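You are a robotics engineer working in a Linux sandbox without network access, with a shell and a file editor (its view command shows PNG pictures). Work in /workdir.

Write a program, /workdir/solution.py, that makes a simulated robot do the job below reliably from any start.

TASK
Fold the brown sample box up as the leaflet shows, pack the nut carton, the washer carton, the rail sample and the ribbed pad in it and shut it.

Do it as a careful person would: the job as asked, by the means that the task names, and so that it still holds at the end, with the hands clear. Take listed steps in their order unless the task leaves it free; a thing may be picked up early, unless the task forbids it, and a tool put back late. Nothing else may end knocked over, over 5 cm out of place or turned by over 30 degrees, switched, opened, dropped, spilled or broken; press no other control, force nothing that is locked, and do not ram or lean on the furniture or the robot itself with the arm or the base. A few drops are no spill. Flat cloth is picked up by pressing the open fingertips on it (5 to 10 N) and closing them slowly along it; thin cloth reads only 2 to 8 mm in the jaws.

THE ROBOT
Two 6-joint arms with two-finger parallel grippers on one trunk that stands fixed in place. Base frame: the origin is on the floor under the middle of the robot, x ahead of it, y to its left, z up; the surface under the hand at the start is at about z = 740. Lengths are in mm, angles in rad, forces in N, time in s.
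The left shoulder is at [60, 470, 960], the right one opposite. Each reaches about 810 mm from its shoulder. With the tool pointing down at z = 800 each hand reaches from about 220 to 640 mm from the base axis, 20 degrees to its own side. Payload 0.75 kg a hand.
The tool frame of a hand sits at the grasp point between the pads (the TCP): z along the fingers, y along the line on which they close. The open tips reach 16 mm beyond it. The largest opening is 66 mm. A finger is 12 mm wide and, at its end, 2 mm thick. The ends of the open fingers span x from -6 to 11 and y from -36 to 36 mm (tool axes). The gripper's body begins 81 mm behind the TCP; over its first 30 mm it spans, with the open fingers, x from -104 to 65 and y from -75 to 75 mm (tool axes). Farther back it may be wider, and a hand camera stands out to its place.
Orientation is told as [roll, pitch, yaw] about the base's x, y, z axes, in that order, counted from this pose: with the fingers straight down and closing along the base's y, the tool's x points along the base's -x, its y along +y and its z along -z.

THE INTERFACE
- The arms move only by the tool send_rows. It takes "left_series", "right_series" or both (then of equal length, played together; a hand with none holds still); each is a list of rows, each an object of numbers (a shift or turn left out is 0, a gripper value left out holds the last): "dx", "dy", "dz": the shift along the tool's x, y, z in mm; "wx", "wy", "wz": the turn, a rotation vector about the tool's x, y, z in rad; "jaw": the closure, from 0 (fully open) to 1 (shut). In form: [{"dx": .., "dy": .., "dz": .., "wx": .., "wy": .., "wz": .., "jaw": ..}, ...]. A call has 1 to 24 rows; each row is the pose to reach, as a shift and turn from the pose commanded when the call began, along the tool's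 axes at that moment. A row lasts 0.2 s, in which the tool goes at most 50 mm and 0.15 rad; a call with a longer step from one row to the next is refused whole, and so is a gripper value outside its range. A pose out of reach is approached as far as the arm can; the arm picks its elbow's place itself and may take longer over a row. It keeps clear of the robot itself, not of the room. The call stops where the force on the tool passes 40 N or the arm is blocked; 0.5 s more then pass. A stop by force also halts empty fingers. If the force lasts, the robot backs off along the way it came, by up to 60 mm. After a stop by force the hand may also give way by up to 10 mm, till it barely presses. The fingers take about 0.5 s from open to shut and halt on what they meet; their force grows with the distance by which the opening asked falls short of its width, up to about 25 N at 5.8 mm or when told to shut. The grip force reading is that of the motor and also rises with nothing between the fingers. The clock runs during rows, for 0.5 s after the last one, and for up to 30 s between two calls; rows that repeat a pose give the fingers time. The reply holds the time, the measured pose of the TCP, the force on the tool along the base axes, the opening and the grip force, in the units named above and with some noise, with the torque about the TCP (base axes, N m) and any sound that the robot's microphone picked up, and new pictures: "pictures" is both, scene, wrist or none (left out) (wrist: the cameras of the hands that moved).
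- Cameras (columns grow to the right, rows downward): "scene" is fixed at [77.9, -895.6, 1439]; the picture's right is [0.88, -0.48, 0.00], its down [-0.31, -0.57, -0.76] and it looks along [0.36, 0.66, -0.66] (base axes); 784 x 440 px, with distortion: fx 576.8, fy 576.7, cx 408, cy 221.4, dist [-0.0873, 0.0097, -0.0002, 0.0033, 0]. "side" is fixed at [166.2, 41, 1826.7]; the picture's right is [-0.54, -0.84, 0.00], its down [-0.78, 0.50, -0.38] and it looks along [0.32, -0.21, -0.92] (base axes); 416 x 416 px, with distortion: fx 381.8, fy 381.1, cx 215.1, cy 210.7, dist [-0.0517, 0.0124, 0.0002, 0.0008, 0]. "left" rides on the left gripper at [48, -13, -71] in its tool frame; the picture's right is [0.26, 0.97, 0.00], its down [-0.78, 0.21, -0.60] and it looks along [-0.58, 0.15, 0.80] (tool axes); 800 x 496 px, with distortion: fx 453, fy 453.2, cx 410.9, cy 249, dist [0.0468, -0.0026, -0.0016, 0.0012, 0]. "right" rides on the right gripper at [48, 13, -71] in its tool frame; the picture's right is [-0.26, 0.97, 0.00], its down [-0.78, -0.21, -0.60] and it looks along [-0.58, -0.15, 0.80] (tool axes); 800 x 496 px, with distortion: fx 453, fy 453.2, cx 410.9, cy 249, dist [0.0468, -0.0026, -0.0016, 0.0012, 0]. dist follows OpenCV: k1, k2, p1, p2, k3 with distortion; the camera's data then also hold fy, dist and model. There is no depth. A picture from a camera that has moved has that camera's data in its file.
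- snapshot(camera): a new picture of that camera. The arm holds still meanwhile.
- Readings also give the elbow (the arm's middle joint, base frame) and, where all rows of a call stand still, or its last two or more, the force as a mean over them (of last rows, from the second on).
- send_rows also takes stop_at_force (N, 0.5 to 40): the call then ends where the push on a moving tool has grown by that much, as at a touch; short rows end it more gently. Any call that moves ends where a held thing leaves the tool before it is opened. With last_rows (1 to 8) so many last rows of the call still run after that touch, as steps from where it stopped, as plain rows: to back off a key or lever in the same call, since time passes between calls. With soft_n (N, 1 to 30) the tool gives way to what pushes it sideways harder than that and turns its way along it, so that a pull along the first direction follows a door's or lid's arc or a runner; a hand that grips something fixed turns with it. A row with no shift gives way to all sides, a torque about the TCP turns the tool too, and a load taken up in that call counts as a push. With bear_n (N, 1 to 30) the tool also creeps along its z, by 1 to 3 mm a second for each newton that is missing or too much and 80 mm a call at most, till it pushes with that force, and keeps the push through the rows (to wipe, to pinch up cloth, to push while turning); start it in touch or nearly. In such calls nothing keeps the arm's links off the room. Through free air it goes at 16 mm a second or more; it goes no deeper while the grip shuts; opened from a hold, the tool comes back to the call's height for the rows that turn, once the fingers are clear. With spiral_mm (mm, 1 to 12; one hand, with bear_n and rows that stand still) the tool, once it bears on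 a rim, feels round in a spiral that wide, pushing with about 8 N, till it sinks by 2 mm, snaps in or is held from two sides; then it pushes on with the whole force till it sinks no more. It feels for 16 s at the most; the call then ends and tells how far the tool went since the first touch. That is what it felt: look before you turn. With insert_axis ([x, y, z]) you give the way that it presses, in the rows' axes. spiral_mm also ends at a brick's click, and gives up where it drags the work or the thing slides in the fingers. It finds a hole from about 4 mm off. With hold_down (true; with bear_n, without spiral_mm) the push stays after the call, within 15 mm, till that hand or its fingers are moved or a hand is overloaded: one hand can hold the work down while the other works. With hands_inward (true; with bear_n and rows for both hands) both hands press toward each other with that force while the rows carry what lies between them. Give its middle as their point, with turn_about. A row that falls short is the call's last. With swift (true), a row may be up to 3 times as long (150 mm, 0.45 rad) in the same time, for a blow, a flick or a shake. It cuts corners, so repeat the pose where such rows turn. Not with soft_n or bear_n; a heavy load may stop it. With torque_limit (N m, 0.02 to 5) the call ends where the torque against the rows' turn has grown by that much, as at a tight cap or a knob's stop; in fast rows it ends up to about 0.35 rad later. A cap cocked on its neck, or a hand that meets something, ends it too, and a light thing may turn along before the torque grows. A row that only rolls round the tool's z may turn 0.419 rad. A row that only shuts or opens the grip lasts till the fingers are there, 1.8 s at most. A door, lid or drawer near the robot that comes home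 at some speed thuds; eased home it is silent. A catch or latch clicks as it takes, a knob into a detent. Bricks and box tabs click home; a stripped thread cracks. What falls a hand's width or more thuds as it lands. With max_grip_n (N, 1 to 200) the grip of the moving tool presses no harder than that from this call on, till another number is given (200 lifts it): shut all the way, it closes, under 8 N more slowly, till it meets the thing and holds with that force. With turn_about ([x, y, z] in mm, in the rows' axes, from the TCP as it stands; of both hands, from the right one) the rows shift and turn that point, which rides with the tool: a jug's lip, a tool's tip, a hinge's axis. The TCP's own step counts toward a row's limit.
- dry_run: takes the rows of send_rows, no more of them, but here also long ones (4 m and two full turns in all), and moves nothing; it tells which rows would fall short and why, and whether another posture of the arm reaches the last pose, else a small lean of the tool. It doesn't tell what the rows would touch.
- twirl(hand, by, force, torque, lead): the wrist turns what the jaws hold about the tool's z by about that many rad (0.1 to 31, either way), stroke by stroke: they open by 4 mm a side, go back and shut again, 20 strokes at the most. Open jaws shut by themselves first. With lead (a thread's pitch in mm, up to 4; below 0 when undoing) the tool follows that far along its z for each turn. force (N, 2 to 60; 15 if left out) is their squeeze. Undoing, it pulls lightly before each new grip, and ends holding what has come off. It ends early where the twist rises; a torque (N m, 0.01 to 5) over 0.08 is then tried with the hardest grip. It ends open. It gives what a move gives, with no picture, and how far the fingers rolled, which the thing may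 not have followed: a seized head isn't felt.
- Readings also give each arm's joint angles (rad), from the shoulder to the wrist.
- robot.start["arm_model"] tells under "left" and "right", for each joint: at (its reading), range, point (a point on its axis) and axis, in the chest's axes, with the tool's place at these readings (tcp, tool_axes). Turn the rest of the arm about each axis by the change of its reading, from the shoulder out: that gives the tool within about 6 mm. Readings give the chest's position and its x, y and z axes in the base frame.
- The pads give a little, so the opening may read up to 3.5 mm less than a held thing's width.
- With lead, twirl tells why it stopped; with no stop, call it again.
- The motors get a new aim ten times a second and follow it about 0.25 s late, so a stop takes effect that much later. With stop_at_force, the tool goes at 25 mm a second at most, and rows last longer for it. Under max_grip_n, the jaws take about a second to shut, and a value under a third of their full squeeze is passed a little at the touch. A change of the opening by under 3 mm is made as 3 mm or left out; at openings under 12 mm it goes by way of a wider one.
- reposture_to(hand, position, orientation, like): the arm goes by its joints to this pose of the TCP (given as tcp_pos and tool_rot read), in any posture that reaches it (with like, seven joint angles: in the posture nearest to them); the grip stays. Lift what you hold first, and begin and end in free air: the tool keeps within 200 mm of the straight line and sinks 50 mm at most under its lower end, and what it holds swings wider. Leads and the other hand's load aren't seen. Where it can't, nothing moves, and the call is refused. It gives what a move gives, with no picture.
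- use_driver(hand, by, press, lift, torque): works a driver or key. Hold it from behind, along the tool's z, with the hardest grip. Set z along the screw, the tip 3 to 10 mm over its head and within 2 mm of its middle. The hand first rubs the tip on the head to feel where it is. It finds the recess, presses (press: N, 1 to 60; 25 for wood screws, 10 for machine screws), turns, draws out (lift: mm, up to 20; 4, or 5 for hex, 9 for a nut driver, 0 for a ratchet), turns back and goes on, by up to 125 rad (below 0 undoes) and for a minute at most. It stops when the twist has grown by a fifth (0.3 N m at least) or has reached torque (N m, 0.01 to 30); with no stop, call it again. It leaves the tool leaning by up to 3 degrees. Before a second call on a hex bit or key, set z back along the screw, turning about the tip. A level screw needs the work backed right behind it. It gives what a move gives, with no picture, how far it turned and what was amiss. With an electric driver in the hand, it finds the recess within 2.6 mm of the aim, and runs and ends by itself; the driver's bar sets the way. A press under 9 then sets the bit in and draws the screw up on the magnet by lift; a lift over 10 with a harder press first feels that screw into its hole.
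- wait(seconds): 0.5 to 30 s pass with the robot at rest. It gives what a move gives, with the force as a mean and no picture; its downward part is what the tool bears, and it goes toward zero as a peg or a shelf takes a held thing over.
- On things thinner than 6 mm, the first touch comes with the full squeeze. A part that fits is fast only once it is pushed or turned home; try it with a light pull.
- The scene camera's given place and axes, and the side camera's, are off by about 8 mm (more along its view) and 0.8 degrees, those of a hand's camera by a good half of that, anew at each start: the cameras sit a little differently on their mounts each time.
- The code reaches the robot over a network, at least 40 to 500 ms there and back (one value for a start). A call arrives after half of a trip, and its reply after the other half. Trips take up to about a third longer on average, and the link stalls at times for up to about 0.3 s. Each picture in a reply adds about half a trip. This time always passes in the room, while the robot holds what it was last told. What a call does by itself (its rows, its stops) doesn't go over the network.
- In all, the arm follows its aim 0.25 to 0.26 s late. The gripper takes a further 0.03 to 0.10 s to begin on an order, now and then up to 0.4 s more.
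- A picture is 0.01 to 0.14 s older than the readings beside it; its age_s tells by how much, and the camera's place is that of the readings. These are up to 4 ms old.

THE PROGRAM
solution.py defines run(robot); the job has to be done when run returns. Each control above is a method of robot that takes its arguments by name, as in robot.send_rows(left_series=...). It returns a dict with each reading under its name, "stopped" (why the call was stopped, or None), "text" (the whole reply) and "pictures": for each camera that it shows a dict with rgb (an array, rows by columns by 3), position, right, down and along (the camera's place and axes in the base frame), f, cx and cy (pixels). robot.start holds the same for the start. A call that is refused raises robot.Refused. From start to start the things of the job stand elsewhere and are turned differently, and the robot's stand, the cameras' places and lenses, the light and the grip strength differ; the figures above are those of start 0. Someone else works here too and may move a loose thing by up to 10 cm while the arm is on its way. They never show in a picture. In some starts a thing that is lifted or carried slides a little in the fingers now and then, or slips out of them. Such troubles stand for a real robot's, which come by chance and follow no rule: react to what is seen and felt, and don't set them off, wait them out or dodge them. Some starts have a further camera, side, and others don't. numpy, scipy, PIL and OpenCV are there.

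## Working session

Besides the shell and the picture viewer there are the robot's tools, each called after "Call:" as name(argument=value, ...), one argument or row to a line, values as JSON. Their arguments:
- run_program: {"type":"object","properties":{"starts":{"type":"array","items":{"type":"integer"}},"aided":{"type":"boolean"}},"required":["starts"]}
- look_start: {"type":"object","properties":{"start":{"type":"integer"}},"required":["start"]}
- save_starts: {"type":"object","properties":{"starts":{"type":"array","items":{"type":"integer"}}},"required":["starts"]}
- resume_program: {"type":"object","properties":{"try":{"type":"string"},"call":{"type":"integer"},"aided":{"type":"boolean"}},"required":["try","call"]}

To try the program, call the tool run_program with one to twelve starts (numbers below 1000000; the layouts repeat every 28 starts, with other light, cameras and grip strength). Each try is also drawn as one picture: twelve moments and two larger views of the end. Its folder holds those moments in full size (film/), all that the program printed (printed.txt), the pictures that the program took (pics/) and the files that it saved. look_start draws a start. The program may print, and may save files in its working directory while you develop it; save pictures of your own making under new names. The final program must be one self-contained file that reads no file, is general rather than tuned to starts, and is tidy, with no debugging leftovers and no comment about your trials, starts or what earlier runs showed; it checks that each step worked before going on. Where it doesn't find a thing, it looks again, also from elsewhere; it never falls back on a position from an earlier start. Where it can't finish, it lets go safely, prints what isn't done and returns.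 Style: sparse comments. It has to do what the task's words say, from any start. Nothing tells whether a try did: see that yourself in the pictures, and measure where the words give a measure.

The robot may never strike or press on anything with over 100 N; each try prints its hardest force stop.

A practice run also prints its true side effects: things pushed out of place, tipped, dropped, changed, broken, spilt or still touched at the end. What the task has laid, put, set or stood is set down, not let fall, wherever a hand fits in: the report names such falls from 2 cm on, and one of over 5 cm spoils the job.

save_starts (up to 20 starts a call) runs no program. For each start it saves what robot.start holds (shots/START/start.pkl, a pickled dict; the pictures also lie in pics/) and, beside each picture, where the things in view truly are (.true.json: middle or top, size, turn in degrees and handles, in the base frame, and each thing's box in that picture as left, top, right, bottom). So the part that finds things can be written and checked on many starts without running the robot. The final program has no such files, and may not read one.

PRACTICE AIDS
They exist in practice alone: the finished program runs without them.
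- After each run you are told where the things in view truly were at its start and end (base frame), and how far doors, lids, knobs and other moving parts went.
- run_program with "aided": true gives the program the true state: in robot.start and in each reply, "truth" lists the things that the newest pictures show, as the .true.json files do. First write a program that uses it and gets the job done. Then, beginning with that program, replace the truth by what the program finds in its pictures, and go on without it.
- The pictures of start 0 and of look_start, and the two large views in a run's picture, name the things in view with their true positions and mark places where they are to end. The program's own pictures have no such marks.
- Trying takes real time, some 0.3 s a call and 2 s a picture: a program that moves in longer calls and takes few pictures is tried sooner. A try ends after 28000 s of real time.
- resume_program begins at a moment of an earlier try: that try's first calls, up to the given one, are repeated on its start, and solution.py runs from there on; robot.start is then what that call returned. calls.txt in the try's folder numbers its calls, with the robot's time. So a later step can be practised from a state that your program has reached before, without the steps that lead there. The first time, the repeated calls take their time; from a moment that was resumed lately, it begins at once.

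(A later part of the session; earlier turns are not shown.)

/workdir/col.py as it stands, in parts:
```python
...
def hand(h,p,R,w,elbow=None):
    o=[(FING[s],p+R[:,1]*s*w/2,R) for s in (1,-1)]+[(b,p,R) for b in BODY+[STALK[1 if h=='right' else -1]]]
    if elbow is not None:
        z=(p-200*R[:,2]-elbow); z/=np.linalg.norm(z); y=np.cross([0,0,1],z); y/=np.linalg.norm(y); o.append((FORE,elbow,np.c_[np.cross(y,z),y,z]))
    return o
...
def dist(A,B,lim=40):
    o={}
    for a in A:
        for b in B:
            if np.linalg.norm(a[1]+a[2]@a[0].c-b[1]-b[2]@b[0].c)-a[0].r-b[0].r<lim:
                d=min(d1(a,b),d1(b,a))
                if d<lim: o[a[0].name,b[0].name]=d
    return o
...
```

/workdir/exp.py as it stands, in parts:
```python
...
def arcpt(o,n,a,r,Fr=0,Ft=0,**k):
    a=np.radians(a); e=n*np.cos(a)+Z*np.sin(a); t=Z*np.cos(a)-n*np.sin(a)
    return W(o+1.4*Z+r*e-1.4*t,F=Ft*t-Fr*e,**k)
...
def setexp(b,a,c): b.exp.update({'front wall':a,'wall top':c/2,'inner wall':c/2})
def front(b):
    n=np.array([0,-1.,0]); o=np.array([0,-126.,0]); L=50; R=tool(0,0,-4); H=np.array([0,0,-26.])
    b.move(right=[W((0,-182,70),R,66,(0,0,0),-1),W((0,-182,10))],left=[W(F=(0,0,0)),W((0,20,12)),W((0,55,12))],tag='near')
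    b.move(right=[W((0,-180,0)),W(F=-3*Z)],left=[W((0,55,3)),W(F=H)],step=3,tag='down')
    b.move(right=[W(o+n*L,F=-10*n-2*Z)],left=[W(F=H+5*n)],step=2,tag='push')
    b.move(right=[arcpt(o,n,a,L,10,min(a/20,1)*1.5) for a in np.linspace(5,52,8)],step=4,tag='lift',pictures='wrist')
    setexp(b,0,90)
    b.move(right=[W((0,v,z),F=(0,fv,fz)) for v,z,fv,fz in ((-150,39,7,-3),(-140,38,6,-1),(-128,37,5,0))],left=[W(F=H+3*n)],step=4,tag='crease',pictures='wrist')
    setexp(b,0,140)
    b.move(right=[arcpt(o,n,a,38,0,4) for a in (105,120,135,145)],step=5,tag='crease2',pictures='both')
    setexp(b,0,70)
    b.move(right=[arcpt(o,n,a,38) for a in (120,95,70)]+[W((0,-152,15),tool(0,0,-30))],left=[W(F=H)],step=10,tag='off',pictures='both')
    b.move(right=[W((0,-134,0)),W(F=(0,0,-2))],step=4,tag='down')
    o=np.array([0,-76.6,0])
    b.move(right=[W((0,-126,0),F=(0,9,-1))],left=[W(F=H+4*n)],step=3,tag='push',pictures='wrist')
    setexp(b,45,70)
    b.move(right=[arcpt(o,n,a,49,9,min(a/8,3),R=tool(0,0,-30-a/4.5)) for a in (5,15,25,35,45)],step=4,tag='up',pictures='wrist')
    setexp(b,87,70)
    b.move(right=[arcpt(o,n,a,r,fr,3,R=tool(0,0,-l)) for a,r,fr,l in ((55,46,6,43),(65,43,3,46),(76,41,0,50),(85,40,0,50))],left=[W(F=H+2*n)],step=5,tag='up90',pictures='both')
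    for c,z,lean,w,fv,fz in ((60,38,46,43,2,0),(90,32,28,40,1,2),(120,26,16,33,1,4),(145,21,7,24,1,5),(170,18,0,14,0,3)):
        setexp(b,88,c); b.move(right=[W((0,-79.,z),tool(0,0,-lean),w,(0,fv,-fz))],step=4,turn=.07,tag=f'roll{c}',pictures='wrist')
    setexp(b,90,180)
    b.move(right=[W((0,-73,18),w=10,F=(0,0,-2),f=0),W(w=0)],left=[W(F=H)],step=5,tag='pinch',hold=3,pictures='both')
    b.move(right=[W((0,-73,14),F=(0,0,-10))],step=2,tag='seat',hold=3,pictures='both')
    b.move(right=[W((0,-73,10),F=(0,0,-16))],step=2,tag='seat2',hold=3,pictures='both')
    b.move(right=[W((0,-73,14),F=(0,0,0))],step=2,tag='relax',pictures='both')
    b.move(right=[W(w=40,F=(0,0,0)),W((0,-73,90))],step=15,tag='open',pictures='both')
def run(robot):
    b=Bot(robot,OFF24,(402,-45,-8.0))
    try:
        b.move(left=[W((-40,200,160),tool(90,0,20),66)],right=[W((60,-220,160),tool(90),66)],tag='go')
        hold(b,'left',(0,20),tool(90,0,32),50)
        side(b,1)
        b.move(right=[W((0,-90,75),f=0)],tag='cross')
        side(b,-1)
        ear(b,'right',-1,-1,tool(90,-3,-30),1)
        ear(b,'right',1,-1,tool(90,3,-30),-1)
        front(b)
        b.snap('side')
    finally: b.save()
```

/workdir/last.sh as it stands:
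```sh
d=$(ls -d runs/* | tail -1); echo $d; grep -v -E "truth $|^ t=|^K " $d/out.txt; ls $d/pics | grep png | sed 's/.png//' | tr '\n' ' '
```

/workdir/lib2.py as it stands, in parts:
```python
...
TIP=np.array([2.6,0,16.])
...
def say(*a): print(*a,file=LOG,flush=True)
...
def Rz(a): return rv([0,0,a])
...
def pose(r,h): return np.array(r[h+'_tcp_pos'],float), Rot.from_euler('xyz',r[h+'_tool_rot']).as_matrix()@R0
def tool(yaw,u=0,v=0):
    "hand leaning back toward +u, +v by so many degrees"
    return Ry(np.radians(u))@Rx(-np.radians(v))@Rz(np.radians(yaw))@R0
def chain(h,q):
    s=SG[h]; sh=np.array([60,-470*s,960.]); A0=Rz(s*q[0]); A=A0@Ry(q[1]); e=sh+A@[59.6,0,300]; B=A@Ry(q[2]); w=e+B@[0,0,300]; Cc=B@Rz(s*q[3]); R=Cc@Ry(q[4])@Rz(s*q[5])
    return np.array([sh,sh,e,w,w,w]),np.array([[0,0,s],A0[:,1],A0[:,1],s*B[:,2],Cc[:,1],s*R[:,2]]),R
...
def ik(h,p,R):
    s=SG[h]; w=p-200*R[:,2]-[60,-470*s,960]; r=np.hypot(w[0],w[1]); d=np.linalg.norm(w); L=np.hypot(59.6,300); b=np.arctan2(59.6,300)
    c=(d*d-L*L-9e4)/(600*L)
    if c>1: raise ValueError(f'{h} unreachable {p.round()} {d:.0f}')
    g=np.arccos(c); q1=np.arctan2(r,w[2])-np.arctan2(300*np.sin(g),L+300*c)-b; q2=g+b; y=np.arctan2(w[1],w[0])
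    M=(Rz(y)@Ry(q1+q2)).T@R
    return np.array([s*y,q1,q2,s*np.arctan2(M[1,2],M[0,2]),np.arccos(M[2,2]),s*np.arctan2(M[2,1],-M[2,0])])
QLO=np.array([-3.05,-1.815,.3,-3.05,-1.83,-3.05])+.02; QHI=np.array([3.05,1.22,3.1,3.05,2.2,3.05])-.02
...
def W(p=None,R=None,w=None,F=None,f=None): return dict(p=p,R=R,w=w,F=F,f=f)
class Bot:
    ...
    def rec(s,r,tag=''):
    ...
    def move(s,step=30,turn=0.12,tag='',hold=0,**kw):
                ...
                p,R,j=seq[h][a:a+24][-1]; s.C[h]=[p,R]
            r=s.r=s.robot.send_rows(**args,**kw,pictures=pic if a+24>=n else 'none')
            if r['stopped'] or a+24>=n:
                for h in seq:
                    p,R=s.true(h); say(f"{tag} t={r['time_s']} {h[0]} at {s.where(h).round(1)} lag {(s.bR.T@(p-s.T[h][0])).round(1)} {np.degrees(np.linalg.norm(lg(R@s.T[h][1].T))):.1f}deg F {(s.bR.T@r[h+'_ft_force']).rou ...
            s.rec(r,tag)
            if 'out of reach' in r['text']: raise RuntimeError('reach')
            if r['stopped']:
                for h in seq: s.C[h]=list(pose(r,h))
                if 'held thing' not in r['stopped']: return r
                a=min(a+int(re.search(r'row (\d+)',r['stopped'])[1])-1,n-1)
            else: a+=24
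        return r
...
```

```bash
cd /workdir; cat > scan1.py <<'E'
import numpy as np, col, runpy
G=runpy.run_path('lib2.py'); globals().update(G)
def H(h,box,p,R,w):
    bR=Rz(np.radians(box[2])); R=bR@R; p=np.array([*box[:2],740])+bR@np.array(p,float)-R@TIP
    try: q=ik(h,p,R)
    except ValueError: return None,-9
    return col.hand(h,p,R,w,chain(h,q)[0][2]),min((q-QLO).min(),(QHI-q).min())
box=(402,-45,-8)
for ur,lr in ((0,25),(20,15),(20,25),(45,15)):
  A,ma=H('right',box,(ur,-73,20),tool(0,lr,0),10)
  for ul in (-55,-70):
    for yaw in (60,90,120,150):
      o=[]
      for lu,lv in ((0,30),(0,40),(-12,30),(-12,40)):
        B,mb=H('left',box,(ul,-71,54),tool(yaw,lu,lv),0)
        o.append('   --   ' if B is None else f"{min(col.dist(A,B,60).values(),default=60):3.0f}/{mb:.2f}")
      print(ur,lr,f'{ma:.2f}',ul,yaw,*o)
E
python3 scan1.py
```

```text
0 25 0.27 -55 60 -11/0.27  -4/0.32  -1/0.36   5/0.38
0 25 0.27 -55 90  -1/0.28  -3/0.32   2/0.36   8/0.39
0 25 0.27 -55 120  -4/0.28  -3/0.33  11/0.27  11/0.39
0 25 0.27 -55 150  -4/-0.01  11/0.12   4/0.04  11/0.24
0 25 0.27 -70 60  -7/0.31  -1/0.35   5/0.39  10/0.41
0 25 0.27 -70 90   2/0.32   8/0.36   5/0.39  13/0.41
0 25 0.27 -70 120   6/0.31   7/0.36  21/0.25  21/0.41
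0 25 0.27 -70 150  -1/-0.01   8/0.13  11/0.06  16/0.26
20 15 0.33 -55 60  -8/0.27  -3/0.32   2/0.36   6/0.38
20 15 0.33 -55 90   1/0.28   1/0.32   2/0.36  10/0.39
20 15 0.33 -55 120  -3/0.28  -2/0.33  12/0.27  12/0.39
20 15 0.33 -55 150  -4/-0.01  11/0.12   4/0.04  10/0.24
20 15 0.33 -70 60  -8/0.31  -1/0.35   4/0.39  10/0.41
20 15 0.33 -70 90   2/0.32  12/0.36   4/0.39  12/0.41
20 15 0.33 -70 120   6/0.31   7/0.36  22/0.25  21/0.41
20 15 0.33 -70 150  -0/-0.01   8/0.13  11/0.06  16/0.26
20 25 0.21 -55 60  -5/0.27   2/0.32   8/0.36  13/0.38
20 25 0.21 -55 90   2/0.28  12/0.32   9/0.36  12/0.39
20 25 0.21 -55 120  10/0.28  11/0.33  23/0.27  24/0.39
20 25 0.21 -55 150   2/-0.01   9/0.12  14/0.04  19/0.24
20 25 0.21 -70 60   2/0.31   9/0.35  15/0.39  19/0.41
20 25 0.21 -70 90   2/0.32  12/0.36  18/0.39  19/0.41
20 25 0.21 -70 120  21/0.31  21/0.36  28/0.25  34/0.41
20 25 0.21 -70 150  10/-0.01  15/0.13  22/0.06  24/0.26
45 15 0.27 -55 60  -2/0.27   4/0.32   9/0.36  15/0.38
45 15 0.27 -55 90   2/0.28  12/0.32  11/0.36  13/0.39
45 15 0.27 -55 120  14/0.28  14/0.33  26/0.27  28/0.39
45 15 0.27 -55 150   5/-0.01  11/0.12  17/0.04  21/0.24
45 15 0.27 -70 60   5/0.31  12/0.35  18/0.39  22/0.41
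45 15 0.27 -70 90   6/0.32  12/0.36  21/0.39  23/0.41
45 15 0.27 -70 120  27/0.31  23/0.36  30/0.25  35/0.41
45 15 0.27 -70 150  14/-0.01  19/0.13  25/0.06  29/0.26
```

```bash
cd /workdir; python3 - <<'E'
s=open('exp.py').read()
a=s.index("    b.move(right=[arcpt(o,n,a,38) for a in (120,95,70)]"); z=s.index('def run(robot):')
s=s[:a]+'''    U=18
    b.move(right=[arcpt(o,n,a,38) for a in (120,95,70)]+[W((U,-152,15),tool(0,0,-30))],left=[W(F=H)],step=10,tag='off',pictures='both')
    b.move(right=[W((U,-134,0)),W(F=(0,0,-2))],step=4,tag='down')
    o=np.array([U,-76.6,0])
    b.move(right=[W((U,-126,0),F=(0,9,-1))],left=[W(F=H+4*n)],step=3,tag='push',pictures='wrist')
    setexp(b,45,70)
    b.move(right=[arcpt(o,n,a,49,min(9,14-a/4),min(a/8,3),R=tool(0,0,-30-a/4.5)) for a in (5,15,25,35,45)],step=4,tag='up',pictures='wrist')
    setexp(b,87,70)
    b.move(right=[arcpt(o,n,a,r,0,3,R=tool(0,0,-l)) for a,r,l in ((55,46,43),(65,43,46),(76,41,50),(85,40,50))],left=[W(F=H+2*n)],step=5,tag='up90',pictures='both')
    for c,z,lean,w,fv,fz in ((60,38,46,43,2,0),(90,32,28,40,1,2),(120,26,16,33,1,4),(145,21,7,24,1,4),(170,18,0,15,0,1)):
        setexp(b,88,c); b.move(right=[W((U,-79.,z),tool(0,(c-60)/5.5,-lean),w,(0,fv,-fz))],step=4,turn=.07,tag=f'roll{c}',pictures='wrist')
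    setexp(b,90,178)
    b.move(left=[W(F=(0,0,0)),W((0,55,30)),W((-45,30,75),tool(120,-12,35),0),W((-65,-71,70))],tag='lnear',pictures='both')
    b.move(left=[W((-65,-71,53)),W(F=(0,0,-8))],step=3,tag='lpress',pictures='both')
    b.move(left=[W((-65,-71,50),F=(0,0,-18))],step=3,tag='lpress2',pictures='both')
    b.move(right=[W((U,-73,18),w=10,F=(0,0,0),f=0),W(w=0)],step=5,tag='pinch',hold=3,pictures='both')
    b.move(left=[W((-65,-71,48),F=(0,0,-24))],step=3,tag='lpress3',pictures='both')
    b.move(left=[W(F=(0,0,0)),W((-65,-71,70)),W((-45,30,75)),W((-40,150,150))],step=20,tag='loff',pictures='both')
    b.move(right=[W(w=40,F=(0,0,0)),W((U+25,-73,90))],step=15,tag='open',pictures='both')
'''+s[z:]
open('exp.py','w').write(s)
E
cat lib2.py exp.py > solution.py; python3 fake.py 24 | tail -19
```

```text
ear90 r:finger-/right front ear=-1
ear r:finger-/right front ear=-5
re push r:finger-/right side=-3
push r:finger-/inner wall=-0 r:finger+/front wall=2
crease r:finger-/inner wall=-1
crease2 r:finger-/inner wall=-1
down r:finger-/wall top=4 r:finger-/inner wall=4
push r:finger-/inner wall=-2 r:finger-/wall top=-2 r:finger-/front wall=1
up r:finger-/wall top=0 r:finger-/front wall=1 r:finger-/inner wall=4
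up90 r:finger-/front wall=1
roll60 r:finger+/inner wall=-1 r:finger-/front wall=-0
roll90 r:finger+/inner wall=-1 r:finger-/front wall=-0
roll120 r:finger+/inner wall=-1 r:finger-/front wall=0
roll145 r:finger+/inner wall=-1 r:finger-/front wall=0
roll170 r:finger+/inner wall=-1 r:finger-/front wall=0 r:finger-/right front ear=1 r:finger-/wall top=3
lpress l:finger-/wall top=2 l:finger+/wall top=2 l:finger+/inner wall=3 l:finger-/inner wall=3
lpress2 l:finger-/inner wall=1 l:finger+/inner wall=1 l:finger-/wall top=1 l:finger+/wall top=1
pinch r:finger-/front wall=-3 r:finger+/inner wall=-3 r:finger-/wall top=-2 r:finger+/wall top=-1 r:finger-/right front ear=1 r:finger+/front wall=2 r:finger-/inner wall=3
lpress3 l:finger+/inner wall=-1 l:finger+/wall top=-0 l:finger-/wall top=-0 l:finger-/inner wall=0 l:finger+/front wall=3 l:finger-/front wall=3
```

Call:
run_program(
  starts=[24],
  aided=true,
)

```text
start 24: the program ran to its end; ended at 250 s after 74 calls; force stops 0; side effects: none; picture: runs/032_start24/film.png
truly, at the start (base frame, mm): brown sample box middle [402.0, -45.0, 741.0], turned -8.0 degrees; nut carton middle [432.0, 356.0, 749.0], turned 172.0 degrees; brown sample box inside top [402.0, -43.0, 743.0], turned -8.0 degrees; washer carton middle [293.0, 285.0, 749.0], turned -59.0 degrees; rail sample middle [441.0, -330.0, 750.0], turned -111.0 degrees; ribbed pad middle [659.0, -319.0, 749.0], turned 154.0 degrees; brown sample box left front ear middle [268.0, -130.0, 741.0], turned to -0.0 degrees (shut 90.0, open 0.0); brown sample box front wall middle [388.0, -145.0, 741.0], turned to -0.0 degrees (shut 90.0, open 0.0); brown sample box wall top middle [384.0, -172.0, 741.0], turned to -0.0 degrees (shut 90.0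, open 0.0); brown sample box inner wall middle [381.0, -198.0, 741.0], turned to 0.0 degrees (shut 90.0, open 0.0); brown sample box left side middle [282.0, -28.0, 741.0], turned to 0.0 degrees (shut 90.0, open 0.0); brown sample box left back ear middle [296.0, 71.0, 741.0], turned to 0.0 degrees (shut 90.0, open 0.0); brown sample box right front ear middle [507.0, -162.0, 741.0], turned to -0.0 degrees (shut 90.0, open 0.0); brown sample box left lid wing middle [319.0, 168.0, 741.0], turned to 0.0 degrees (shut 90.0, open 0.0); brown sample box right side middle [521.0, -61.0, 741.0], turned to 0.0 degrees (shut 90.0, open 0.0); brown sample box back wall middle [415.0, 55.0, 741.0], turned to -0.0 degrees (shut 90.0, open 0.0)
truly, at the end (base frame, mm): brown sample box middle [414.0, -43.0, 742.0], turned -6.0 degrees; nut carton middle [432.0, 356.0, 749.0], turned 172.0 degrees; brown sample box inside top [414.0, -41.0, 743.0], turned -6.0 degrees; washer carton middle [293.0, 285.0, 749.0], turned -59.0 degrees; rail sample middle [441.0, -330.0, 750.0], turned -111.0 degrees; ribbed pad middle [659.0, -319.0, 749.0], turned 154.0 degrees; brown sample box inner wall middle [405.0, -127.0, 795.0], turned to 72.7 degrees (shut 90.0, open 0.0); brown sample box wall top middle [403.0, -148.0, 783.0], turned to 33.1 degrees (shut 90.0, open 0.0); brown sample box right front ear middle [475.0, -125.0, 767.0], turned to 85.9 degrees (shut 90.0, open 0.0); brown sample box front wall middle [405.0, -133.0, 761.0], turned to 52.2 degrees (shut 90.0, open 0.0); brown sample box right side middle [512.0, -53.0, 766.0], turned to 86.1 degrees (shut 90.0, open 0.0); brown sample box left back ear middle [321.0, 67.0, 765.0], turned to -12.9 degrees (shut 90.0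, open 0.0); brown sample box left side middle [317.0, -33.0, 766.0], turned to 87.8 degrees (shut 90.0, open 0.0); brown sample box lid middle [434.0, 153.0, 741.0], turned to 0.0 degrees (shut 90.0, open 0.0); brown sample box left lid wing middle [325.0, 167.0, 742.0], turned to 0.0 degrees (shut 90.0, open 0.0); brown sample box back wall middle [424.0, 58.0, 742.0], turned to -0.0 degrees (shut 90.0, open 0.0)
truly, parts that move: brown sample box left front ear turns from 90 (shut) to 0 (open) degrees: -0 at the start, -27.9 to 154.6 on the way, 89 at the end; brown sample box front wall turns from 90 (shut) to 0 (open) degrees: -0 at the start, -0.2 to 90.6 on the way, 52.2 at the end; brown sample box wall top turns from 90 (shut) to 0 (open) degrees: -0 at the start, -0 to 59.4 on the way, 33.1 at the end; brown sample box inner wall turns from 90 (shut) to 0 (open) degrees: 0 at the start, 0 to 139.2 on the way, 72.7 at the end; brown sample box left side turns from 90 (shut) to 0 (open) degrees: 0 at the start, 0 to 146.7 on the way, 87.8 at the end; brown sample box left back ear turns from 90 (shut) to 0 (open) degrees: 0 at the start, -27.9 to 0.1 on the way, -12.9 at the end; brown sample box right front ear turns from 90 (shut) to 0 (open) degrees: -0 at the start, -21.9 to 144.8 on the way, 85.9 at the end; brown sample box left lid wing turns from 90 (shut) to 0 (open) degrees: 0 at the start, 0 to 0 on the way, 0 at the end
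```

```bash
cd /workdir; sh last.sh | sed -n '/^crease t/,$p' | grep -v "^000"
```

```text
crease t=199.1 l at [ 0.7 55.7  1.3] lag [ 0.7  0.7 -1.7] 1.6deg F [-2.  4. 26.] w 48.8
crease t=199.1 r at [  -1.5 -113.8   45.3] lag [-1.6 13.9  9.7] 2.5deg F [-4. -7.  9.] w 65.8
      truth inner wall=101, wall top=12
crease2 t=201.9 r at [ -1.6 -90.2  24.5] lag [-1.5  5.4  0.8] 1.2deg F [-5. -6.  5.] w 66.0
      truth inner wall=139, wall top=15
off t=205.0 l at [ 0.6 55.9  1.4] lag [ 0.6  0.9 -1.6] 1.8deg F [-5.  2. 27.] w 48.8
off t=205.0 r at [  16.2 -150.9   14. ] lag [-2.   1.1 -1.1] 0.4deg F [2. 1. 3.] w 66.0
      truth inner wall=72, wall top=8
down t=207.6 r at [  16.4 -133.7    0.8] lag [-0.9  0.2  1.1] 1.2deg F [-9. -9. 12.] w 66.0
push t=209.4 l at [ 0.8 56.   1.2] lag [ 0.8  1.  -1.8] 1.8deg F [ 1.  5. 27.] w 48.8
push t=209.4 r at [  18.1 -130.2    0.8] lag [ 1.3 -4.3  1. ] 2.1deg F [ -9. -23.  15.] w 66.0
      truth front wall=1
up t=213.2 r at [  12.  -107.7   33.7] lag [-5.9  4.5 -1.3] 0.6deg F [  9.   5. -10.] w 66.0
      truth box [403.0, -44.0, 743.0] -8.0 tilt 1, back wall=2, front wall=44
up90 t=215.7 l at [ 0.7 56.7  1.4] lag [ 0.7  1.7 -1.7] 1.7deg F [-1.  3. 26.] w 49.0
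up90 t=215.7 r at [ 14.7 -80.7  40.8] lag [-2.8  0.7 -0.2] 0.9deg F [-6. -9.  5.] w 66.0
      truth box [403.0, -44.0, 741.0] -8.0 tilt 0, back wall=0, front wall=85, right front ear=89
roll60 t=217.6 r at [ 17.4 -78.3  38.1] lag [-0.3  0.7  0.2] 0.9deg F [-6. -9.  4.] w 43.2
      truth front wall=88
roll90 t=219.5 r at [ 17.2 -78.6  31.2] lag [-0.7  0.5 -0.6] 0.5deg F [-6. -7.  4.] w 40.2
      truth wall top=11, inner wall=94
roll120 t=221.2 r at [ 17.6 -77.6  24.9] lag [-0.4  0.7 -1.2] 0.5deg F [-7. -7.  5.] w 31.8
      truth inner wall=119, wall top=14
roll145 t=222.7 r at [ 18.1 -76.4  23.4] lag [0.1 2.6 2.5] 0.6deg F [ -9. -10.  11.] w 24.0
      truth inner wall=127, wall top=20, front wall=90, right front ear=90, left front ear=91
roll170 t=224.7 r at [ 18.5 -76.4  21.8] lag [0.5 3.3 3.8] 0.5deg F [-6. -5.  7.] w 16.4
      truth inner wall=125, wall top=38
lnear t=229.7 l at [-66.4 -71.5  68.8] lag [-1.4 -0.5 -1.3] 0.4deg F [-9.  9.  2.] w 0.0
      truth inner wall=124, wall top=41, right side=87
lpress t=232.5 l at [-66.4 -70.3  50.2] lag [-1.4  0.7 -2.8] 0.9deg F [-1.  2. 11.] w 0.0
lpress2 t=235.2 l at [-66.6 -69.5  49. ] lag [-1.6  1.5 -1.1] 1.5deg F [-0. -1.  1.] w 0.0
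   STOP stopped in row 4 (right hand): the held thing left the tool; the commanded pose is now the
      truth box [403.0, -44.0, 742.0] -8.0 tilt 0, inner wall=119, wall top=50, left front ear=90
lpress2 t=236.4 l at [-65.8 -67.7  47.9] lag [-0.8  3.3 -2.2] 1.4deg F [-1.  3. 17.] w 0.0
pinch t=238.4 r at [ 18.2 -73.7  18.7] lag [ 0.2 -0.7  0.7] 0.4deg F [ 13.  14. -11.] w 8.0
      truth box [403.0, -45.0, 742.0] -8.0 tilt 1, inner wall=121, wall top=58, back wall=-1
lpress3 t=239.8 l at [-65.  -65.7  44.6] lag [-0.   5.3 -3.5] 1.7deg F [-0. -0. 21.] w 0.0
      truth box [404.0, -46.0, 742.0] -8.0 tilt 1, wall top=59
loff t=245.6 l at [-41.1 149.1 154.5] lag [-1.1 -0.9  4.5] 0.5deg F [ 9. -7. -3.] w 0.0
      truth box [404.0, -46.0, 744.0] -8.0 tilt 0, inner wall=120
open t=248.8 r at [ 43.5 -71.3  95.2] lag [0.5 1.7 5.2] 0.6deg F [ 1.  1. -5.] w 40.4
      truth box [414.0, -43.0, 742.0] -6.0 tilt 0, inner wall=73, wall top=33, right front ear=86, front wall=52, right side=86
```

```bash
cd /workdir; cp exp.py exp_a.py; python3 - <<'E'
s=open('exp.py').read()
a=s.index("def front(b):"); z=s.index('def run(robot):')
s=s[:a]+'''def front(b):
    n=np.array([0,-1.,0]); o=np.array([0,-76.6,0]); L=99.5; R=tool(0,0,-12); H=np.array([0,0,-26.])
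    b.move(right=[W((0,-182,70),R,66,(0,0,0),-1),W((0,-182,10))],left=[W(F=(0,0,0)),W((0,20,12)),W((0,35,12),tool(90,0,35))],tag='near')
    b.move(right=[W((0,-180,0)),W(F=-3*Z)],left=[W((0,35,3)),W(F=H)],step=3,tag='down')
    b.move(right=[W(o+n*L,F=-8*n-2*Z)],left=[W(F=H+4*n)],step=2,tag='push')
    setexp(b,20,0)
    b.move(right=[arcpt(o,n,a,L,8,min(a/12,1)) for a in np.linspace(3,20,4)],step=4,tag='lift',pictures='wrist')
    setexp(b,50,0)
    b.move(right=[arcpt(o,n,a,L,p,1.5) for a,p in ((30,7),(40,5),(50,3))],step=6,tag='lift2',pictures='wrist')
    setexp(b,89,0)
    b.move(right=[arcpt(o,n,55,72,0,1.5,R=tool(0,0,-40))]+[arcpt(o,n,a,72,0,2) for a in (70,80,90)],left=[W(F=H+2*n)],step=6,tag='up',pictures='both')
    o2=o+48*Z
    b.exp['wall top']=45
    b.move(right=[arcpt(o2,n,a,23,fr,ft) for a,fr,ft in ((92,3,6),(110,3,8),(135,2,8))],left=[W(F=H+5*n)],step=3,tag='crease',pictures='wrist')
    b.exp['wall top']=90
    b.move(right=[arcpt(o2,n,a,24,0,ft) for a,ft in ((160,7),(185,7))],left=[W(F=H)],step=3,tag='crease2',pictures='both')
    b.exp['inner wall']=30
    b.move(right=[arcpt(o2,n,205,26,0,10,R=tool(0,0,-25))],step=3,tag='crease3',pictures='both'); b.rec(b.robot.wait(seconds=5))
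    setexp(b,50,70)
    b.move(right=[arcpt(o2,n,a,25) for a in (180,150,120)]+[arcpt(o,n,a,r,R=tool(0,0,-45)) for a,r in ((80,68),(60,62),(35,55),(35,42))],step=8,tag='off',pictures='both')
    setexp(b,87,70)
    b.move(right=[arcpt(o,n,a,r,0,3,R=tool(0,0,-l)) for a,r,l in ((55,42,46),(65,42,48),(76,41,50),(87,40,50))],left=[W(F=H+2*n)],step=5,tag='up90',pictures='both')
    for c,z,lean,w,fv,fz in ((60,38,46,45,2,0),(90,32,28,42,1,2),(120,26,16,35,1,4),(145,21,7,26,1,4),(170,18,0,15,0,2)):
        setexp(b,88,c); b.move(right=[W((0,-79.,z),tool(0,0,-lean),w,(0,fv,-fz))],step=4,turn=.07,tag=f'roll{c}',pictures='wrist')
    setexp(b,90,180)
    b.move(right=[W((0,-73,18),w=10,F=(0,0,-2),f=0),W(w=0)],left=[W(F=H)],step=5,tag='pinch',hold=3,pictures='both')
    b.move(right=[W(w=40,F=(0,0,0))],hold=2,tag='open'); b.move(right=[W((0,-73,90))],step=15,tag='away',pictures='both')
'''+s[z:]
open('exp.py','w').write(s)
E
cat lib2.py exp.py > solution.py; python3 fake.py 24 | tail -17
```

```text
push r:finger-/inner wall=0 l:low mount=25
lift r:finger-/inner wall=-0 l:low mount=25
lift2 r:finger-/inner wall=-0 l:low mount=25
up r:finger-/inner wall=-1 l:low mount=25
crease r:finger-/inner wall=-1 l:low mount=25
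crease2 r:finger-/inner wall=-1 r:finger-/wall top=4 l:low mount=25
crease3 r:finger-/inner wall=-1 r:finger-/wall top=1 LR:stalk/finger+=18 l:low mount=25
off LR:stalk/finger+=17 l:low mount=25
up90 r:finger-/front wall=-0 l:low mount=25
roll60 r:finger+/inner wall=-1 r:finger-/front wall=-0 l:low mount=25
roll90 r:finger+/inner wall=-1 r:finger-/front wall=-0 l:low mount=25
roll120 r:finger+/inner wall=-1 r:finger-/front wall=0 l:low mount=25
roll145 r:finger+/inner wall=-1 r:finger-/front wall=0 l:low mount=25
roll170 r:finger+/inner wall=-1 r:finger-/front wall=0 r:finger-/wall top=3 LR:stalk/rail=21 l:low mount=25
pinch r:finger-/front wall=-3 r:finger+/inner wall=-2 r:finger-/wall top=-1 r:finger+/wall top=-1 r:finger-/inner wall=2 r:finger+/front wall=2 l:low mount=25
open l:low mount=25
away l:low mount=25
```

Call:
run_program(
  starts=[24],
  aided=true,
)

```text
start 24: the program ran to its end; ended at 238 s after 70 calls; force stops 0; side effects: sb box is still touched; picture: runs/033_start24/film.png
truly, at the start (base frame, mm): brown sample box middle [402.0, -45.0, 741.0], turned -8.0 degrees; nut carton middle [432.0, 356.0, 749.0], turned 172.0 degrees; brown sample box inside top [402.0, -43.0, 743.0], turned -8.0 degrees; washer carton middle [293.0, 285.0, 749.0], turned -59.0 degrees; rail sample middle [441.0, -330.0, 750.0], turned -111.0 degrees; ribbed pad middle [659.0, -319.0, 749.0], turned 154.0 degrees; brown sample box left front ear middle [268.0, -130.0, 741.0], turned to -0.0 degrees (shut 90.0, open 0.0); brown sample box front wall middle [388.0, -145.0, 741.0], turned to -0.0 degrees (shut 90.0, open 0.0); brown sample box wall top middle [384.0, -172.0, 741.0], turned to -0.0 degrees (shut 90.0, open 0.0);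 brown sample box inner wall middle [381.0, -198.0, 741.0], turned to 0.0 degrees (shut 90.0, open 0.0); brown sample box left side middle [282.0, -28.0, 741.0], turned to 0.0 degrees (shut 90.0, open 0.0); brown sample box left back ear middle [296.0, 71.0, 741.0], turned to 0.0 degrees (shut 90.0, open 0.0); brown sample box right front ear middle [507.0, -162.0, 741.0], turned to -0.0 degrees (shut 90.0, open 0.0); brown sample box left lid wing middle [319.0, 168.0, 741.0], turned to 0.0 degrees (shut 90.0, open 0.0); brown sample box right side middle [521.0, -61.0, 741.0], turned to 0.0 degrees (shut 90.0, open 0.0); brown sample box back wall middle [415.0, 55.0, 741.0], turned to -0.0 degrees (shut 90.0, open 0.0)
truly, at the end (base frame, mm): brown sample box middle [403.0, -44.0, 741.0], turned -8.0 degrees; nut carton middle [432.0, 356.0, 749.0], turned 172.0 degrees; brown sample box inside top [403.0, -42.0, 743.0], turned -8.0 degrees; washer carton middle [293.0, 285.0, 749.0], turned -59.0 degrees; rail sample middle [441.0, -330.0, 750.0], turned -111.0 degrees; ribbed pad middle [659.0, -319.0, 749.0], turned 154.0 degrees; brown sample box back wall middle [417.0, 56.0, 741.0], turned to 0.2 degrees (shut 90.0, open 0.0); brown sample box right front ear middle [460.0, -128.0, 767.0], turned to 86.2 degrees (shut 90.0, open 0.0); brown sample box left front ear middle [325.0, -106.0, 767.0], turned to 91.4 degrees (shut 90.0, open 0.0); brown sample box right side middle [500.0, -57.0, 766.0], turned to 87.1 degrees (shut 90.0, open 0.0); brown sample box front wall middle [389.0, -144.0, 742.0], turned to 1.2 degrees (shut 90.0, open 0.0); brown sample box left side middle [306.0, -30.0, 766.0], turned to 87.7 degrees (shut 90.0, open 0.0); brown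 sample box right back ear middle [519.0, 40.0, 765.0], turned to -12.0 degrees (shut 90.0, open 0.0); brown sample box wall top middle [385.0, -171.0, 743.0], turned to -1.0 degrees (shut 90.0, open 0.0); brown sample box left back ear middle [314.0, 69.0, 765.0], turned to -13.0 degrees (shut 90.0, open 0.0); brown sample box inner wall middle [381.0, -197.0, 742.0], turned to -1.0 degrees (shut 90.0, open 0.0)
truly, parts that move: brown sample box left front ear turns from 90 (shut) to 0 (open) degrees: -0 at the start, -27.9 to 153.8 on the way, 91.4 at the end; brown sample box front wall turns from 90 (shut) to 0 (open) degrees: -0 at the start, -0 to 9.1 on the way, 1.2 at the end; brown sample box wall top turns from 90 (shut) to 0 (open) degrees: -0 at the start, -1 to 11.4 on the way, -1 at the end; brown sample box inner wall turns from 90 (shut) to 0 (open) degrees: 0 at the start, -1 to 10.6 on the way, -1 at the end; brown sample box left side turns from 90 (shut) to 0 (open) degrees: 0 at the start, 0 to 146.6 on the way, 87.7 at the end; brown sample box left back ear turns from 90 (shut) to 0 (open) degrees: 0 at the start, -27.9 to 0.1 on the way, -13 at the end; brown sample box right front ear turns from 90 (shut) to 0 (open) degrees: -0 at the start, -26.4 to 145.5 on the way, 86.2 at the end; brown sample box left lid wing turns from 90 (shut) to 0 (open) degrees: 0 at the start, 0 to 0 on the way, 0 at the end
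```

```bash
cd /workdir; sh last.sh | sed -n '/^lift2 t/,$p' | grep -v "^000"
```

```text
lift2 t=197.7 r at [  -5.5 -132.9   79. ] lag [-5.4  8.6  3. ] 1.2deg F [ 0.  0. -7.] w 66.0
      truth front wall=1, wall top=-1, inner wall=-1
up t=201.6 l at [ 1.  36.2  1.3] lag [ 1.   1.2 -1.7] 1.9deg F [ 5. -2. 26.] w 51.2
up t=201.6 r at [ -4.3 -73.8  74.1] lag [-4.   4.1  0.8] 0.6deg F [-4. -7.  1.] w 66.0
crease t=204.5 l at [ 0.9 36.   1.4] lag [ 0.9  1.  -1.7] 1.8deg F [ 3.  4. 27.] w 51.2
crease t=204.5 r at [-10.2 -58.   60.7] lag [-10.2   3.6  -6.1] 1.3deg F [-5. -6.  3.] w 66.0
crease2 t=207.1 l at [ 1.  36.2  1.5] lag [ 1.   1.2 -1.6] 1.8deg F [-1. -1. 26.] w 51.2
crease2 t=207.1 r at [ -3.1 -56.7  40.6] lag [-3.5 -3.6 -8.8] 1.6deg F [-6. -6.  3.] w 66.0
crease3 t=209.5 r at [  3.7 -68.1  26.6] lag [  3.6 -15.1 -14.2] 2.2deg F [-7. -8.  3.] w 66.0
off t=220.4 r at [  -1.6 -111.    23.9] lag [-1.3  0.7 -0.4] 0.6deg F [-5. -4.  4.] w 66.0
up90 t=223.3 l at [ 1.  36.2  1.5] lag [ 1.   1.2 -1.6] 1.9deg F [ 0.  1. 25.] w 51.2
up90 t=223.3 r at [ -5.2 -73.7  43. ] lag [-5.   6.1  2. ] 1.0deg F [-6. -5.  4.] w 66.0
roll60 t=225.2 r at [ -3.9 -74.2  39.1] lag [-3.9  4.6  1.3] 0.8deg F [-5. -5.  4.] w 45.0
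roll90 t=227.1 r at [ -3.9 -77.8  30.3] lag [-3.7  1.2 -1.7] 0.5deg F [-6. -7.  3.] w 42.0
roll120 t=228.7 r at [ -3.5 -78.4  22.6] lag [-3.5  0.6 -3.5] 0.4deg F [-6. -6.  2.] w 35.0
roll145 t=230.2 r at [ -3.5 -77.8  17.4] lag [-3.5  1.2 -3.6] 0.4deg F [-6. -9.  2.] w 26.0
roll170 t=231.5 r at [ -1.9 -79.1  14.7] lag [-1.9 -0.3 -3.3] 0.5deg F [-6. -9.  2.] w 14.6
pinch t=233.3 l at [ 1.  36.2  1.4] lag [ 1.   1.2 -1.6] 2.0deg F [-0.  0. 26.] w 51.2
pinch t=233.3 r at [ -1.2 -73.   14.7] lag [-1.2 -0.  -3.2] 0.5deg F [ 4.  5. -5.] w 0.0
open t=235.3 r at [ -0.9 -73.3  16.7] lag [-0.9 -0.3 -1.3] 0.2deg F [10. 11. -5.] w 40.0
away t=237.0 r at [ -0.4 -72.8  90.2] lag [-0.4  0.2  0.3] 0.4deg F [ 1.  1. -6.] w 40.0
```

```bash
cd /workdir; python3 - <<'E'
s=open('exp.py').read()
a=s.index("    b.move(right=[W(o+n*L,F=-8*n-2*Z)]"); z=s.index("    o2=o+48*Z")
s=s[:a]+'''    b.move(right=[W(o+n*L,F=-10*n-2*Z)],left=[W(F=H+5*n)],step=2,tag='push')
    setexp(b,0,45)
    b.move(right=[arcpt(o+49.5*n,n,a,50,10,min(a/20,1)*1.5) for a in np.linspace(5,46,7)],step=4,tag='lift',pictures='wrist')
    setexp(b,0,15)
    b.move(right=[W((0,-183,30),F=(0,0,0)),W((0,-186,6),tool(0,0,-45)),W((0,-180,2)),W((0,-163,3))],left=[W(F=H)],step=8,tag='lift2',pictures='wrist')
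    setexp(b,89,0)
    b.move(right=[arcpt(o,n,a,r,0,2) for a,r in ((10,86),(25,85),(40,84),(55,76),(70,72),(80,72),(90,72))],left=[W(F=H+2*n)],step=7,tag='up',pictures='both')
'''+s[z:]
open('exp.py','w').write(s)
E
cat lib2.py exp.py > solution.py; python3 fake.py 24 | tail -17 | head -5
```

```text
push r:finger-/inner wall=0 l:low mount=25
lift r:finger-/inner wall=0 l:low mount=25
lift2 r:finger-/inner wall=-1 l:low mount=25
up r:finger-/inner wall=-1 l:low mount=25
crease r:finger-/inner wall=-1 l:low mount=25
```

Call:
run_program(
  starts=[24],
  aided=true,
)

```text
start 24: the program ran to its end; ended at 243 s after 71 calls; force stops 0; side effects: sb box is still touched; picture: runs/034_start24/film.png
truly, at the start (base frame, mm): brown sample box middle [402.0, -45.0, 741.0], turned -8.0 degrees; nut carton middle [432.0, 356.0, 749.0], turned 172.0 degrees; brown sample box inside top [402.0, -43.0, 743.0], turned -8.0 degrees; washer carton middle [293.0, 285.0, 749.0], turned -59.0 degrees; rail sample middle [441.0, -330.0, 750.0], turned -111.0 degrees; ribbed pad middle [659.0, -319.0, 749.0], turned 154.0 degrees; brown sample box left front ear middle [268.0, -130.0, 741.0], turned to -0.0 degrees (shut 90.0, open 0.0); brown sample box front wall middle [388.0, -145.0, 741.0], turned to -0.0 degrees (shut 90.0, open 0.0); brown sample box wall top middle [384.0, -172.0, 741.0], turned to -0.0 degrees (shut 90.0, open 0.0); brown sample box inner wall middle [381.0, -198.0, 741.0], turned to 0.0 degrees (shut 90.0, open 0.0); brown sample box left side middle [282.0, -28.0, 741.0], turned to 0.0 degrees (shut 90.0, open 0.0); brown sample box left back ear middle [296.0, 71.0, 741.0], turned to 0.0 degrees (shut 90.0, open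 0.0); brown sample box right front ear middle [507.0, -162.0, 741.0], turned to -0.0 degrees (shut 90.0, open 0.0); brown sample box left lid wing middle [319.0, 168.0, 741.0], turned to 0.0 degrees (shut 90.0, open 0.0); brown sample box right side middle [521.0, -61.0, 741.0], turned to 0.0 degrees (shut 90.0, open 0.0); brown sample box back wall middle [415.0, 55.0, 741.0], turned to -0.0 degrees (shut 90.0, open 0.0)
truly, at the end (base frame, mm): brown sample box middle [405.0, -44.0, 741.0], turned -8.0 degrees; nut carton middle [432.0, 356.0, 749.0], turned 172.0 degrees; brown sample box inside top [405.0, -42.0, 743.0], turned -8.0 degrees; washer carton middle [293.0, 285.0, 749.0], turned -59.0 degrees; rail sample middle [441.0, -330.0, 750.0], turned -111.0 degrees; ribbed pad middle [659.0, -319.0, 749.0], turned 154.0 degrees; brown sample box inner wall middle [392.0, -128.0, 800.0], turned to 32.9 degrees (shut 90.0, open 0.0); brown sample box back wall middle [419.0, 56.0, 741.0], turned to 0.0 degrees (shut 90.0, open 0.0); brown sample box wall top middle [390.0, -148.0, 783.0], turned to 57.7 degrees (shut 90.0, open 0.0); brown sample box front wall middle [391.0, -135.0, 761.0], turned to 52.2 degrees (shut 90.0, open 0.0); brown sample box right front ear middle [462.0, -128.0, 767.0], turned to 86.3 degrees (shut 90.0, open 0.0); brown sample box left side middle [308.0, -30.0, 766.0], turned to 87.8 degrees (shut 90.0, open 0.0); brown sample box right side middle [502.0, -58.0, 766.0], turned to 86.4 degrees (shut 90.0, open 0.0); brown sample box right back ear middle [520.0, 40.0, 765.0], turned to -10.0 degrees (shut 90.0, open 0.0); brown sample box left back ear middle [316.0, 69.0, 765.0], turned to -12.9 degrees (shut 90.0, open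 0.0); brown sample box lid middle [433.0, 150.0, 742.0], turned to -0.0 degrees (shut 90.0, open 0.0)
truly, parts that move: brown sample box left front ear turns from 90 (shut) to 0 (open) degrees: -0 at the start, -27.9 to 154.5 on the way, 88.7 at the end; brown sample box front wall turns from 90 (shut) to 0 (open) degrees: -0 at the start, -0.1 to 90.7 on the way, 52.2 at the end; brown sample box wall top turns from 90 (shut) to 0 (open) degrees: -0 at the start, -0 to 98.7 on the way, 57.7 at the end; brown sample box inner wall turns from 90 (shut) to 0 (open) degrees: 0 at the start, 0 to 62.6 on the way, 32.9 at the end; brown sample box left side turns from 90 (shut) to 0 (open) degrees: 0 at the start, 0 to 146.6 on the way, 87.8 at the end; brown sample box left back ear turns from 90 (shut) to 0 (open) degrees: 0 at the start, -27.9 to 0.1 on the way, -12.9 at the end; brown sample box right front ear turns from 90 (shut) to 0 (open) degrees: -0 at the start, -23.3 to 145.6 on the way, 86.3 at the end; brown sample box left lid wing turns from 90 (shut) to 0 (open) degrees: 0 at the start, 0 to 0 on the way, 0 at the end
```

```bash
cd /workdir; sh last.sh | sed -n '/^lift t=19/,$p' | grep -v "^000"
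```

```text
lift t=195.7 r at [  -0.1 -163.6   35.8] lag [ 0.9 -1.9 -0.1] 1.8deg F [ -0. -14.  -1.] w 66.0
      truth box [403.0, -45.0, 741.0] -8.0 tilt 0, inner wall=16, wall top=28
lift2 t=199.2 l at [ 0.3 36.   1.5] lag [ 0.3  1.  -1.5] 2.0deg F [-5.  2. 26.] w 48.8
lift2 t=199.2 r at [  -1.3 -162.6    2.7] lag [-1.1  0.3 -0.3] 0.5deg F [-5. -4.  3.] w 66.0
      truth inner wall=3, wall top=11, front wall=2
up t=204.4 l at [ 0.3 35.9  1.5] lag [ 0.3  0.9 -1.5] 2.0deg F [ 2.  1. 28.] w 48.8
up t=204.4 r at [ -1.6 -77.1  73.7] lag [-1.3  0.8  0.5] 0.7deg F [-6. -8.  3.] w 66.0
      truth inner wall=7, wall top=19, front wall=82, right front ear=89
crease t=207.4 l at [ 0.3 35.8  1.4] lag [ 0.3  0.8 -1.6] 2.0deg F [ 1.  5. 26.] w 48.8
crease t=207.4 r at [ -9.3 -57.7  64. ] lag [-9.   3.6 -2.9] 1.0deg F [-6. -9.  9.] w 65.6
      truth inner wall=12, wall top=45, front wall=91, left front ear=92, right front ear=92
crease2 t=210.0 l at [ 0.4 35.9  1.5] lag [ 0.4  0.9 -1.5] 2.0deg F [-0. -0. 26.] w 48.8
crease2 t=210.0 r at [ -6.6 -50.9  46.1] lag [-6.8  1.7 -3.1] 1.2deg F [-7. -6. 10.] w 65.2
      truth inner wall=13, wall top=93, left front ear=94, right front ear=94, left side=90, right side=90
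crease3 t=212.5 r at [ -4.9 -52.9  37. ] lag [-5.1 -0.7 -3.3] 1.2deg F [-8. -2. 10.] w 65.0
      truth inner wall=34, wall top=99, right front ear=93
      truth left front ear=90, right front ear=90
off t=223.5 r at [  -1.6 -111.2   23.5] lag [-1.5  0.6 -0.8] 0.3deg F [-5. -5.  4.] w 66.0
      truth inner wall=18, wall top=58, front wall=50, left front ear=89, right front ear=86, left side=88, right side=86
up90 t=226.3 l at [ 0.4 35.9  1.5] lag [ 0.4  0.9 -1.5] 2.1deg F [ 4. -1. 26.] w 49.0
up90 t=226.3 r at [ -2.3 -78.6  41.1] lag [-2.1  1.3 -0. ] 0.5deg F [-6. -9.  4.] w 66.0
      truth front wall=89, right front ear=91
roll60 t=228.2 r at [ -0.7 -78.1  37.7] lag [-0.4  1.  -0.2] 0.8deg F [-6. -8.  4.] w 45.2
      truth box [404.0, -45.0, 741.0] -8.0 tilt 0, left front ear=92
roll90 t=230.1 r at [  0.  -78.5  32.4] lag [0.2 0.5 0.6] 0.6deg F [-5. -7.  3.] w 42.2
      truth wall top=73, inner wall=20, right front ear=92
roll120 t=231.6 r at [  0.1 -77.4  26.1] lag [0.2 1.5 0.2] 0.6deg F [-6. -7.  6.] w 34.8
      truth wall top=93, inner wall=27, front wall=90, right front ear=93, left side=90, right side=90
roll145 t=233.7 r at [  0.9 -75.9  21.1] lag [ 0.9  0.1 -0.2] 0.3deg F [ 1. -0.  0.] w 19.8
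   STOP stopped in row 3 (right hand): the held thing left the tool; the commanded pose is now the
      truth box [405.0, -44.0, 741.0] -8.0 tilt 0, wall top=97, inner wall=60, right front ear=90
roll145 t=234.8 r at [ -0.7 -76.6  20.8] lag [-0.6  2.6 -0.1] 0.5deg F [-4. -7.  4.] w 26.4
      truth inner wall=49, left front ear=90
roll170 t=236.6 r at [ -0.  -75.1  22.8] lag [-0.   5.9  5. ] 1.1deg F [-4. -6.  7.] w 19.0
      truth box [405.0, -43.0, 741.0] -8.0 tilt 0, inner wall=60, front wall=90
pinch t=238.4 l at [ 1.7 37.2  2.3] lag [ 1.7  2.2 -0.7] 1.8deg F [-1. -1.  3.] w 49.2
pinch t=238.4 r at [ -0.9 -66.6  23. ] lag [-0.9  6.4  5.1] 1.3deg F [ 8. 12. -1.] w 18.4
      truth inner wall=63, right front ear=90
open t=240.4 r at [ -1.8 -68.3  21.8] lag [-1.8  4.7  3.9] 1.1deg F [ 3.  4. -3.] w 40.2
      truth wall top=95, front wall=88, inner wall=52
away t=242.1 r at [ -1.3 -71.4  91. ] lag [-1.3  1.6  1.1] 0.3deg F [ 1.  1. -7.] w 39.8
      truth box [405.0, -44.0, 741.0] -8.0 tilt 0, inner wall=33, wall top=58, front wall=52, left front ear=89, right front ear=86, left side=88, right side=86
```

```bash
cd /workdir; python3 - <<'E'
s=open('lib2.py').read()
s=s.replace("                for h in seq: s.C[h]=list(pose(r,h))\n","                for h in seq: s.C[h]=list(pose(r,h))\n                say('   full:',r['stopped'])\n")
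open('lib2.py','w').write(s)
s=open('exp.py').read()
a=s.index("    for c,z,lean,w,fv,fz in ((60,38,46,45"); z=s.index("    b.move(right=[W(w=40,F=(0,0,0))],hold=2")
s=s[:a]+'''    for c,z,lean,w,fv,fz in ((60,38,46,46,2,0),(90,30,28,44,1,2),(120,21,14,38,1,3),(145,14,4,30,1,2)):
        setexp(b,88,c); b.move(right=[W((0,-79.,z),tool(0,0,-lean),w,(0,fv,-fz))],step=4,turn=.07,tag=f'roll{c}',pictures='wrist')
    b.move(right=[W((0,-78.,11),tool(0,0,0),24,(0,0,0))],step=4,turn=.07,tag='roll160',pictures='wrist')
    setexp(b,90,180)
    b.move(right=[W((0,-72,12),w=10,F=(0,0,0),f=0),W(w=0)],left=[W(F=H)],step=5,tag='pinch',hold=3,pictures='both')
    b.rec(b.robot.wait(seconds=5)); b.move(right=[W()],tag='waited',pictures='wrist')
    b.move(right=[W((0,-73,15),tool(0,0,-8),F=(0,0,3))],step=5,turn=.05,tag='ease',hold=3,pictures='both')
    b.move(right=[W((0,-73,12),tool(0,0,0),F=(0,0,0))],step=5,turn=.05,tag='ease2',hold=3,pictures='both')
'''+s[z:]
s=s.replace("arcpt(o2,n,205,26,0,10,R=tool(0,0,-25))]","arcpt(o2,n,205,26,0,10,R=tool(0,0,-25))]")
open('exp.py','w').write(s)
E
cat lib2.py exp.py > solution.py; python3 fake.py 24 | tail -9; grep -n "" runs/034_start24/calls.txt | sed -n '40,66p' | cut -c1-110
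```

```text
roll120 r:finger+/inner wall=-1 r:finger-/front wall=0 l:low mount=25
roll145 r:finger+/inner wall=-1 r:finger-/front wall=1 LR:stalk/rail=20 l:low mount=25
roll160 r:finger+/inner wall=-1 r:finger-/front wall=-0 r:finger-/wall top=2 LR:stalk/rail=18 l:low mount=25
pinch r:finger-/front wall=-3 r:finger-/wall top=-2 r:finger+/inner wall=-1 r:finger+/wall top=0 r:finger-/inner wall=1 r:finger+/front wall=3 LR:stalk/rail=19
waited r:finger-/front wall=-3 r:finger-/wall top=-2 r:finger+/inner wall=-1 r:finger+/wall top=0 r:finger-/inner wall=1 r:finger+/front wall=3 LR:stalk/rail=21
ease r:finger+/inner wall=-7 r:finger+/wall top=-6 r:finger-/front wall=-1 r:finger+/front wall=-0 r:finger-/inner wall=2 r:finger-/wall top=3 l:low mount=25
ease2 r:finger-/front wall=-2 r:finger+/inner wall=-2 r:finger-/wall top=-1 r:finger+/wall top=-1 r:finger-/inner wall=2 r:finger+/front wall=2 LR:stalk/rail=22
open LR:stalk/rail=22 l:low mount=25
away l:low mount=25
40:40 156.1 s send_rows
41:41 159.1 s send_rows
42:42 161.2 s send_rows
43:43 163.2 s send_rows
44:44 172.2 s wait
45:45 172.5 s snapshot
46:46 175.8 s send_rows
47:47 178.0 s send_rows
48:48 180.0 s send_rows
49:49 182.8 s send_rows
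50:50 187.4 s send_rows
51:51 190.6 s send_rows
52:52 192.1 s send_rows
53:53 195.7 s send_rows
54:54 199.2 s send_rows
55:55 204.4 s send_rows
56:56 207.4 s send_rows
57:57 210.0 s send_rows
58:58 212.5 s send_rows
59:59 218.5 s wait
60:60 223.5 s send_rows
61:61 226.3 s send_rows
62:62 228.2 s send_rows
63:63 230.1 s send_rows
64:64 231.6 s send_rows
65:65 233.7 s send_rows
66:66 234.8 s send_rows
```

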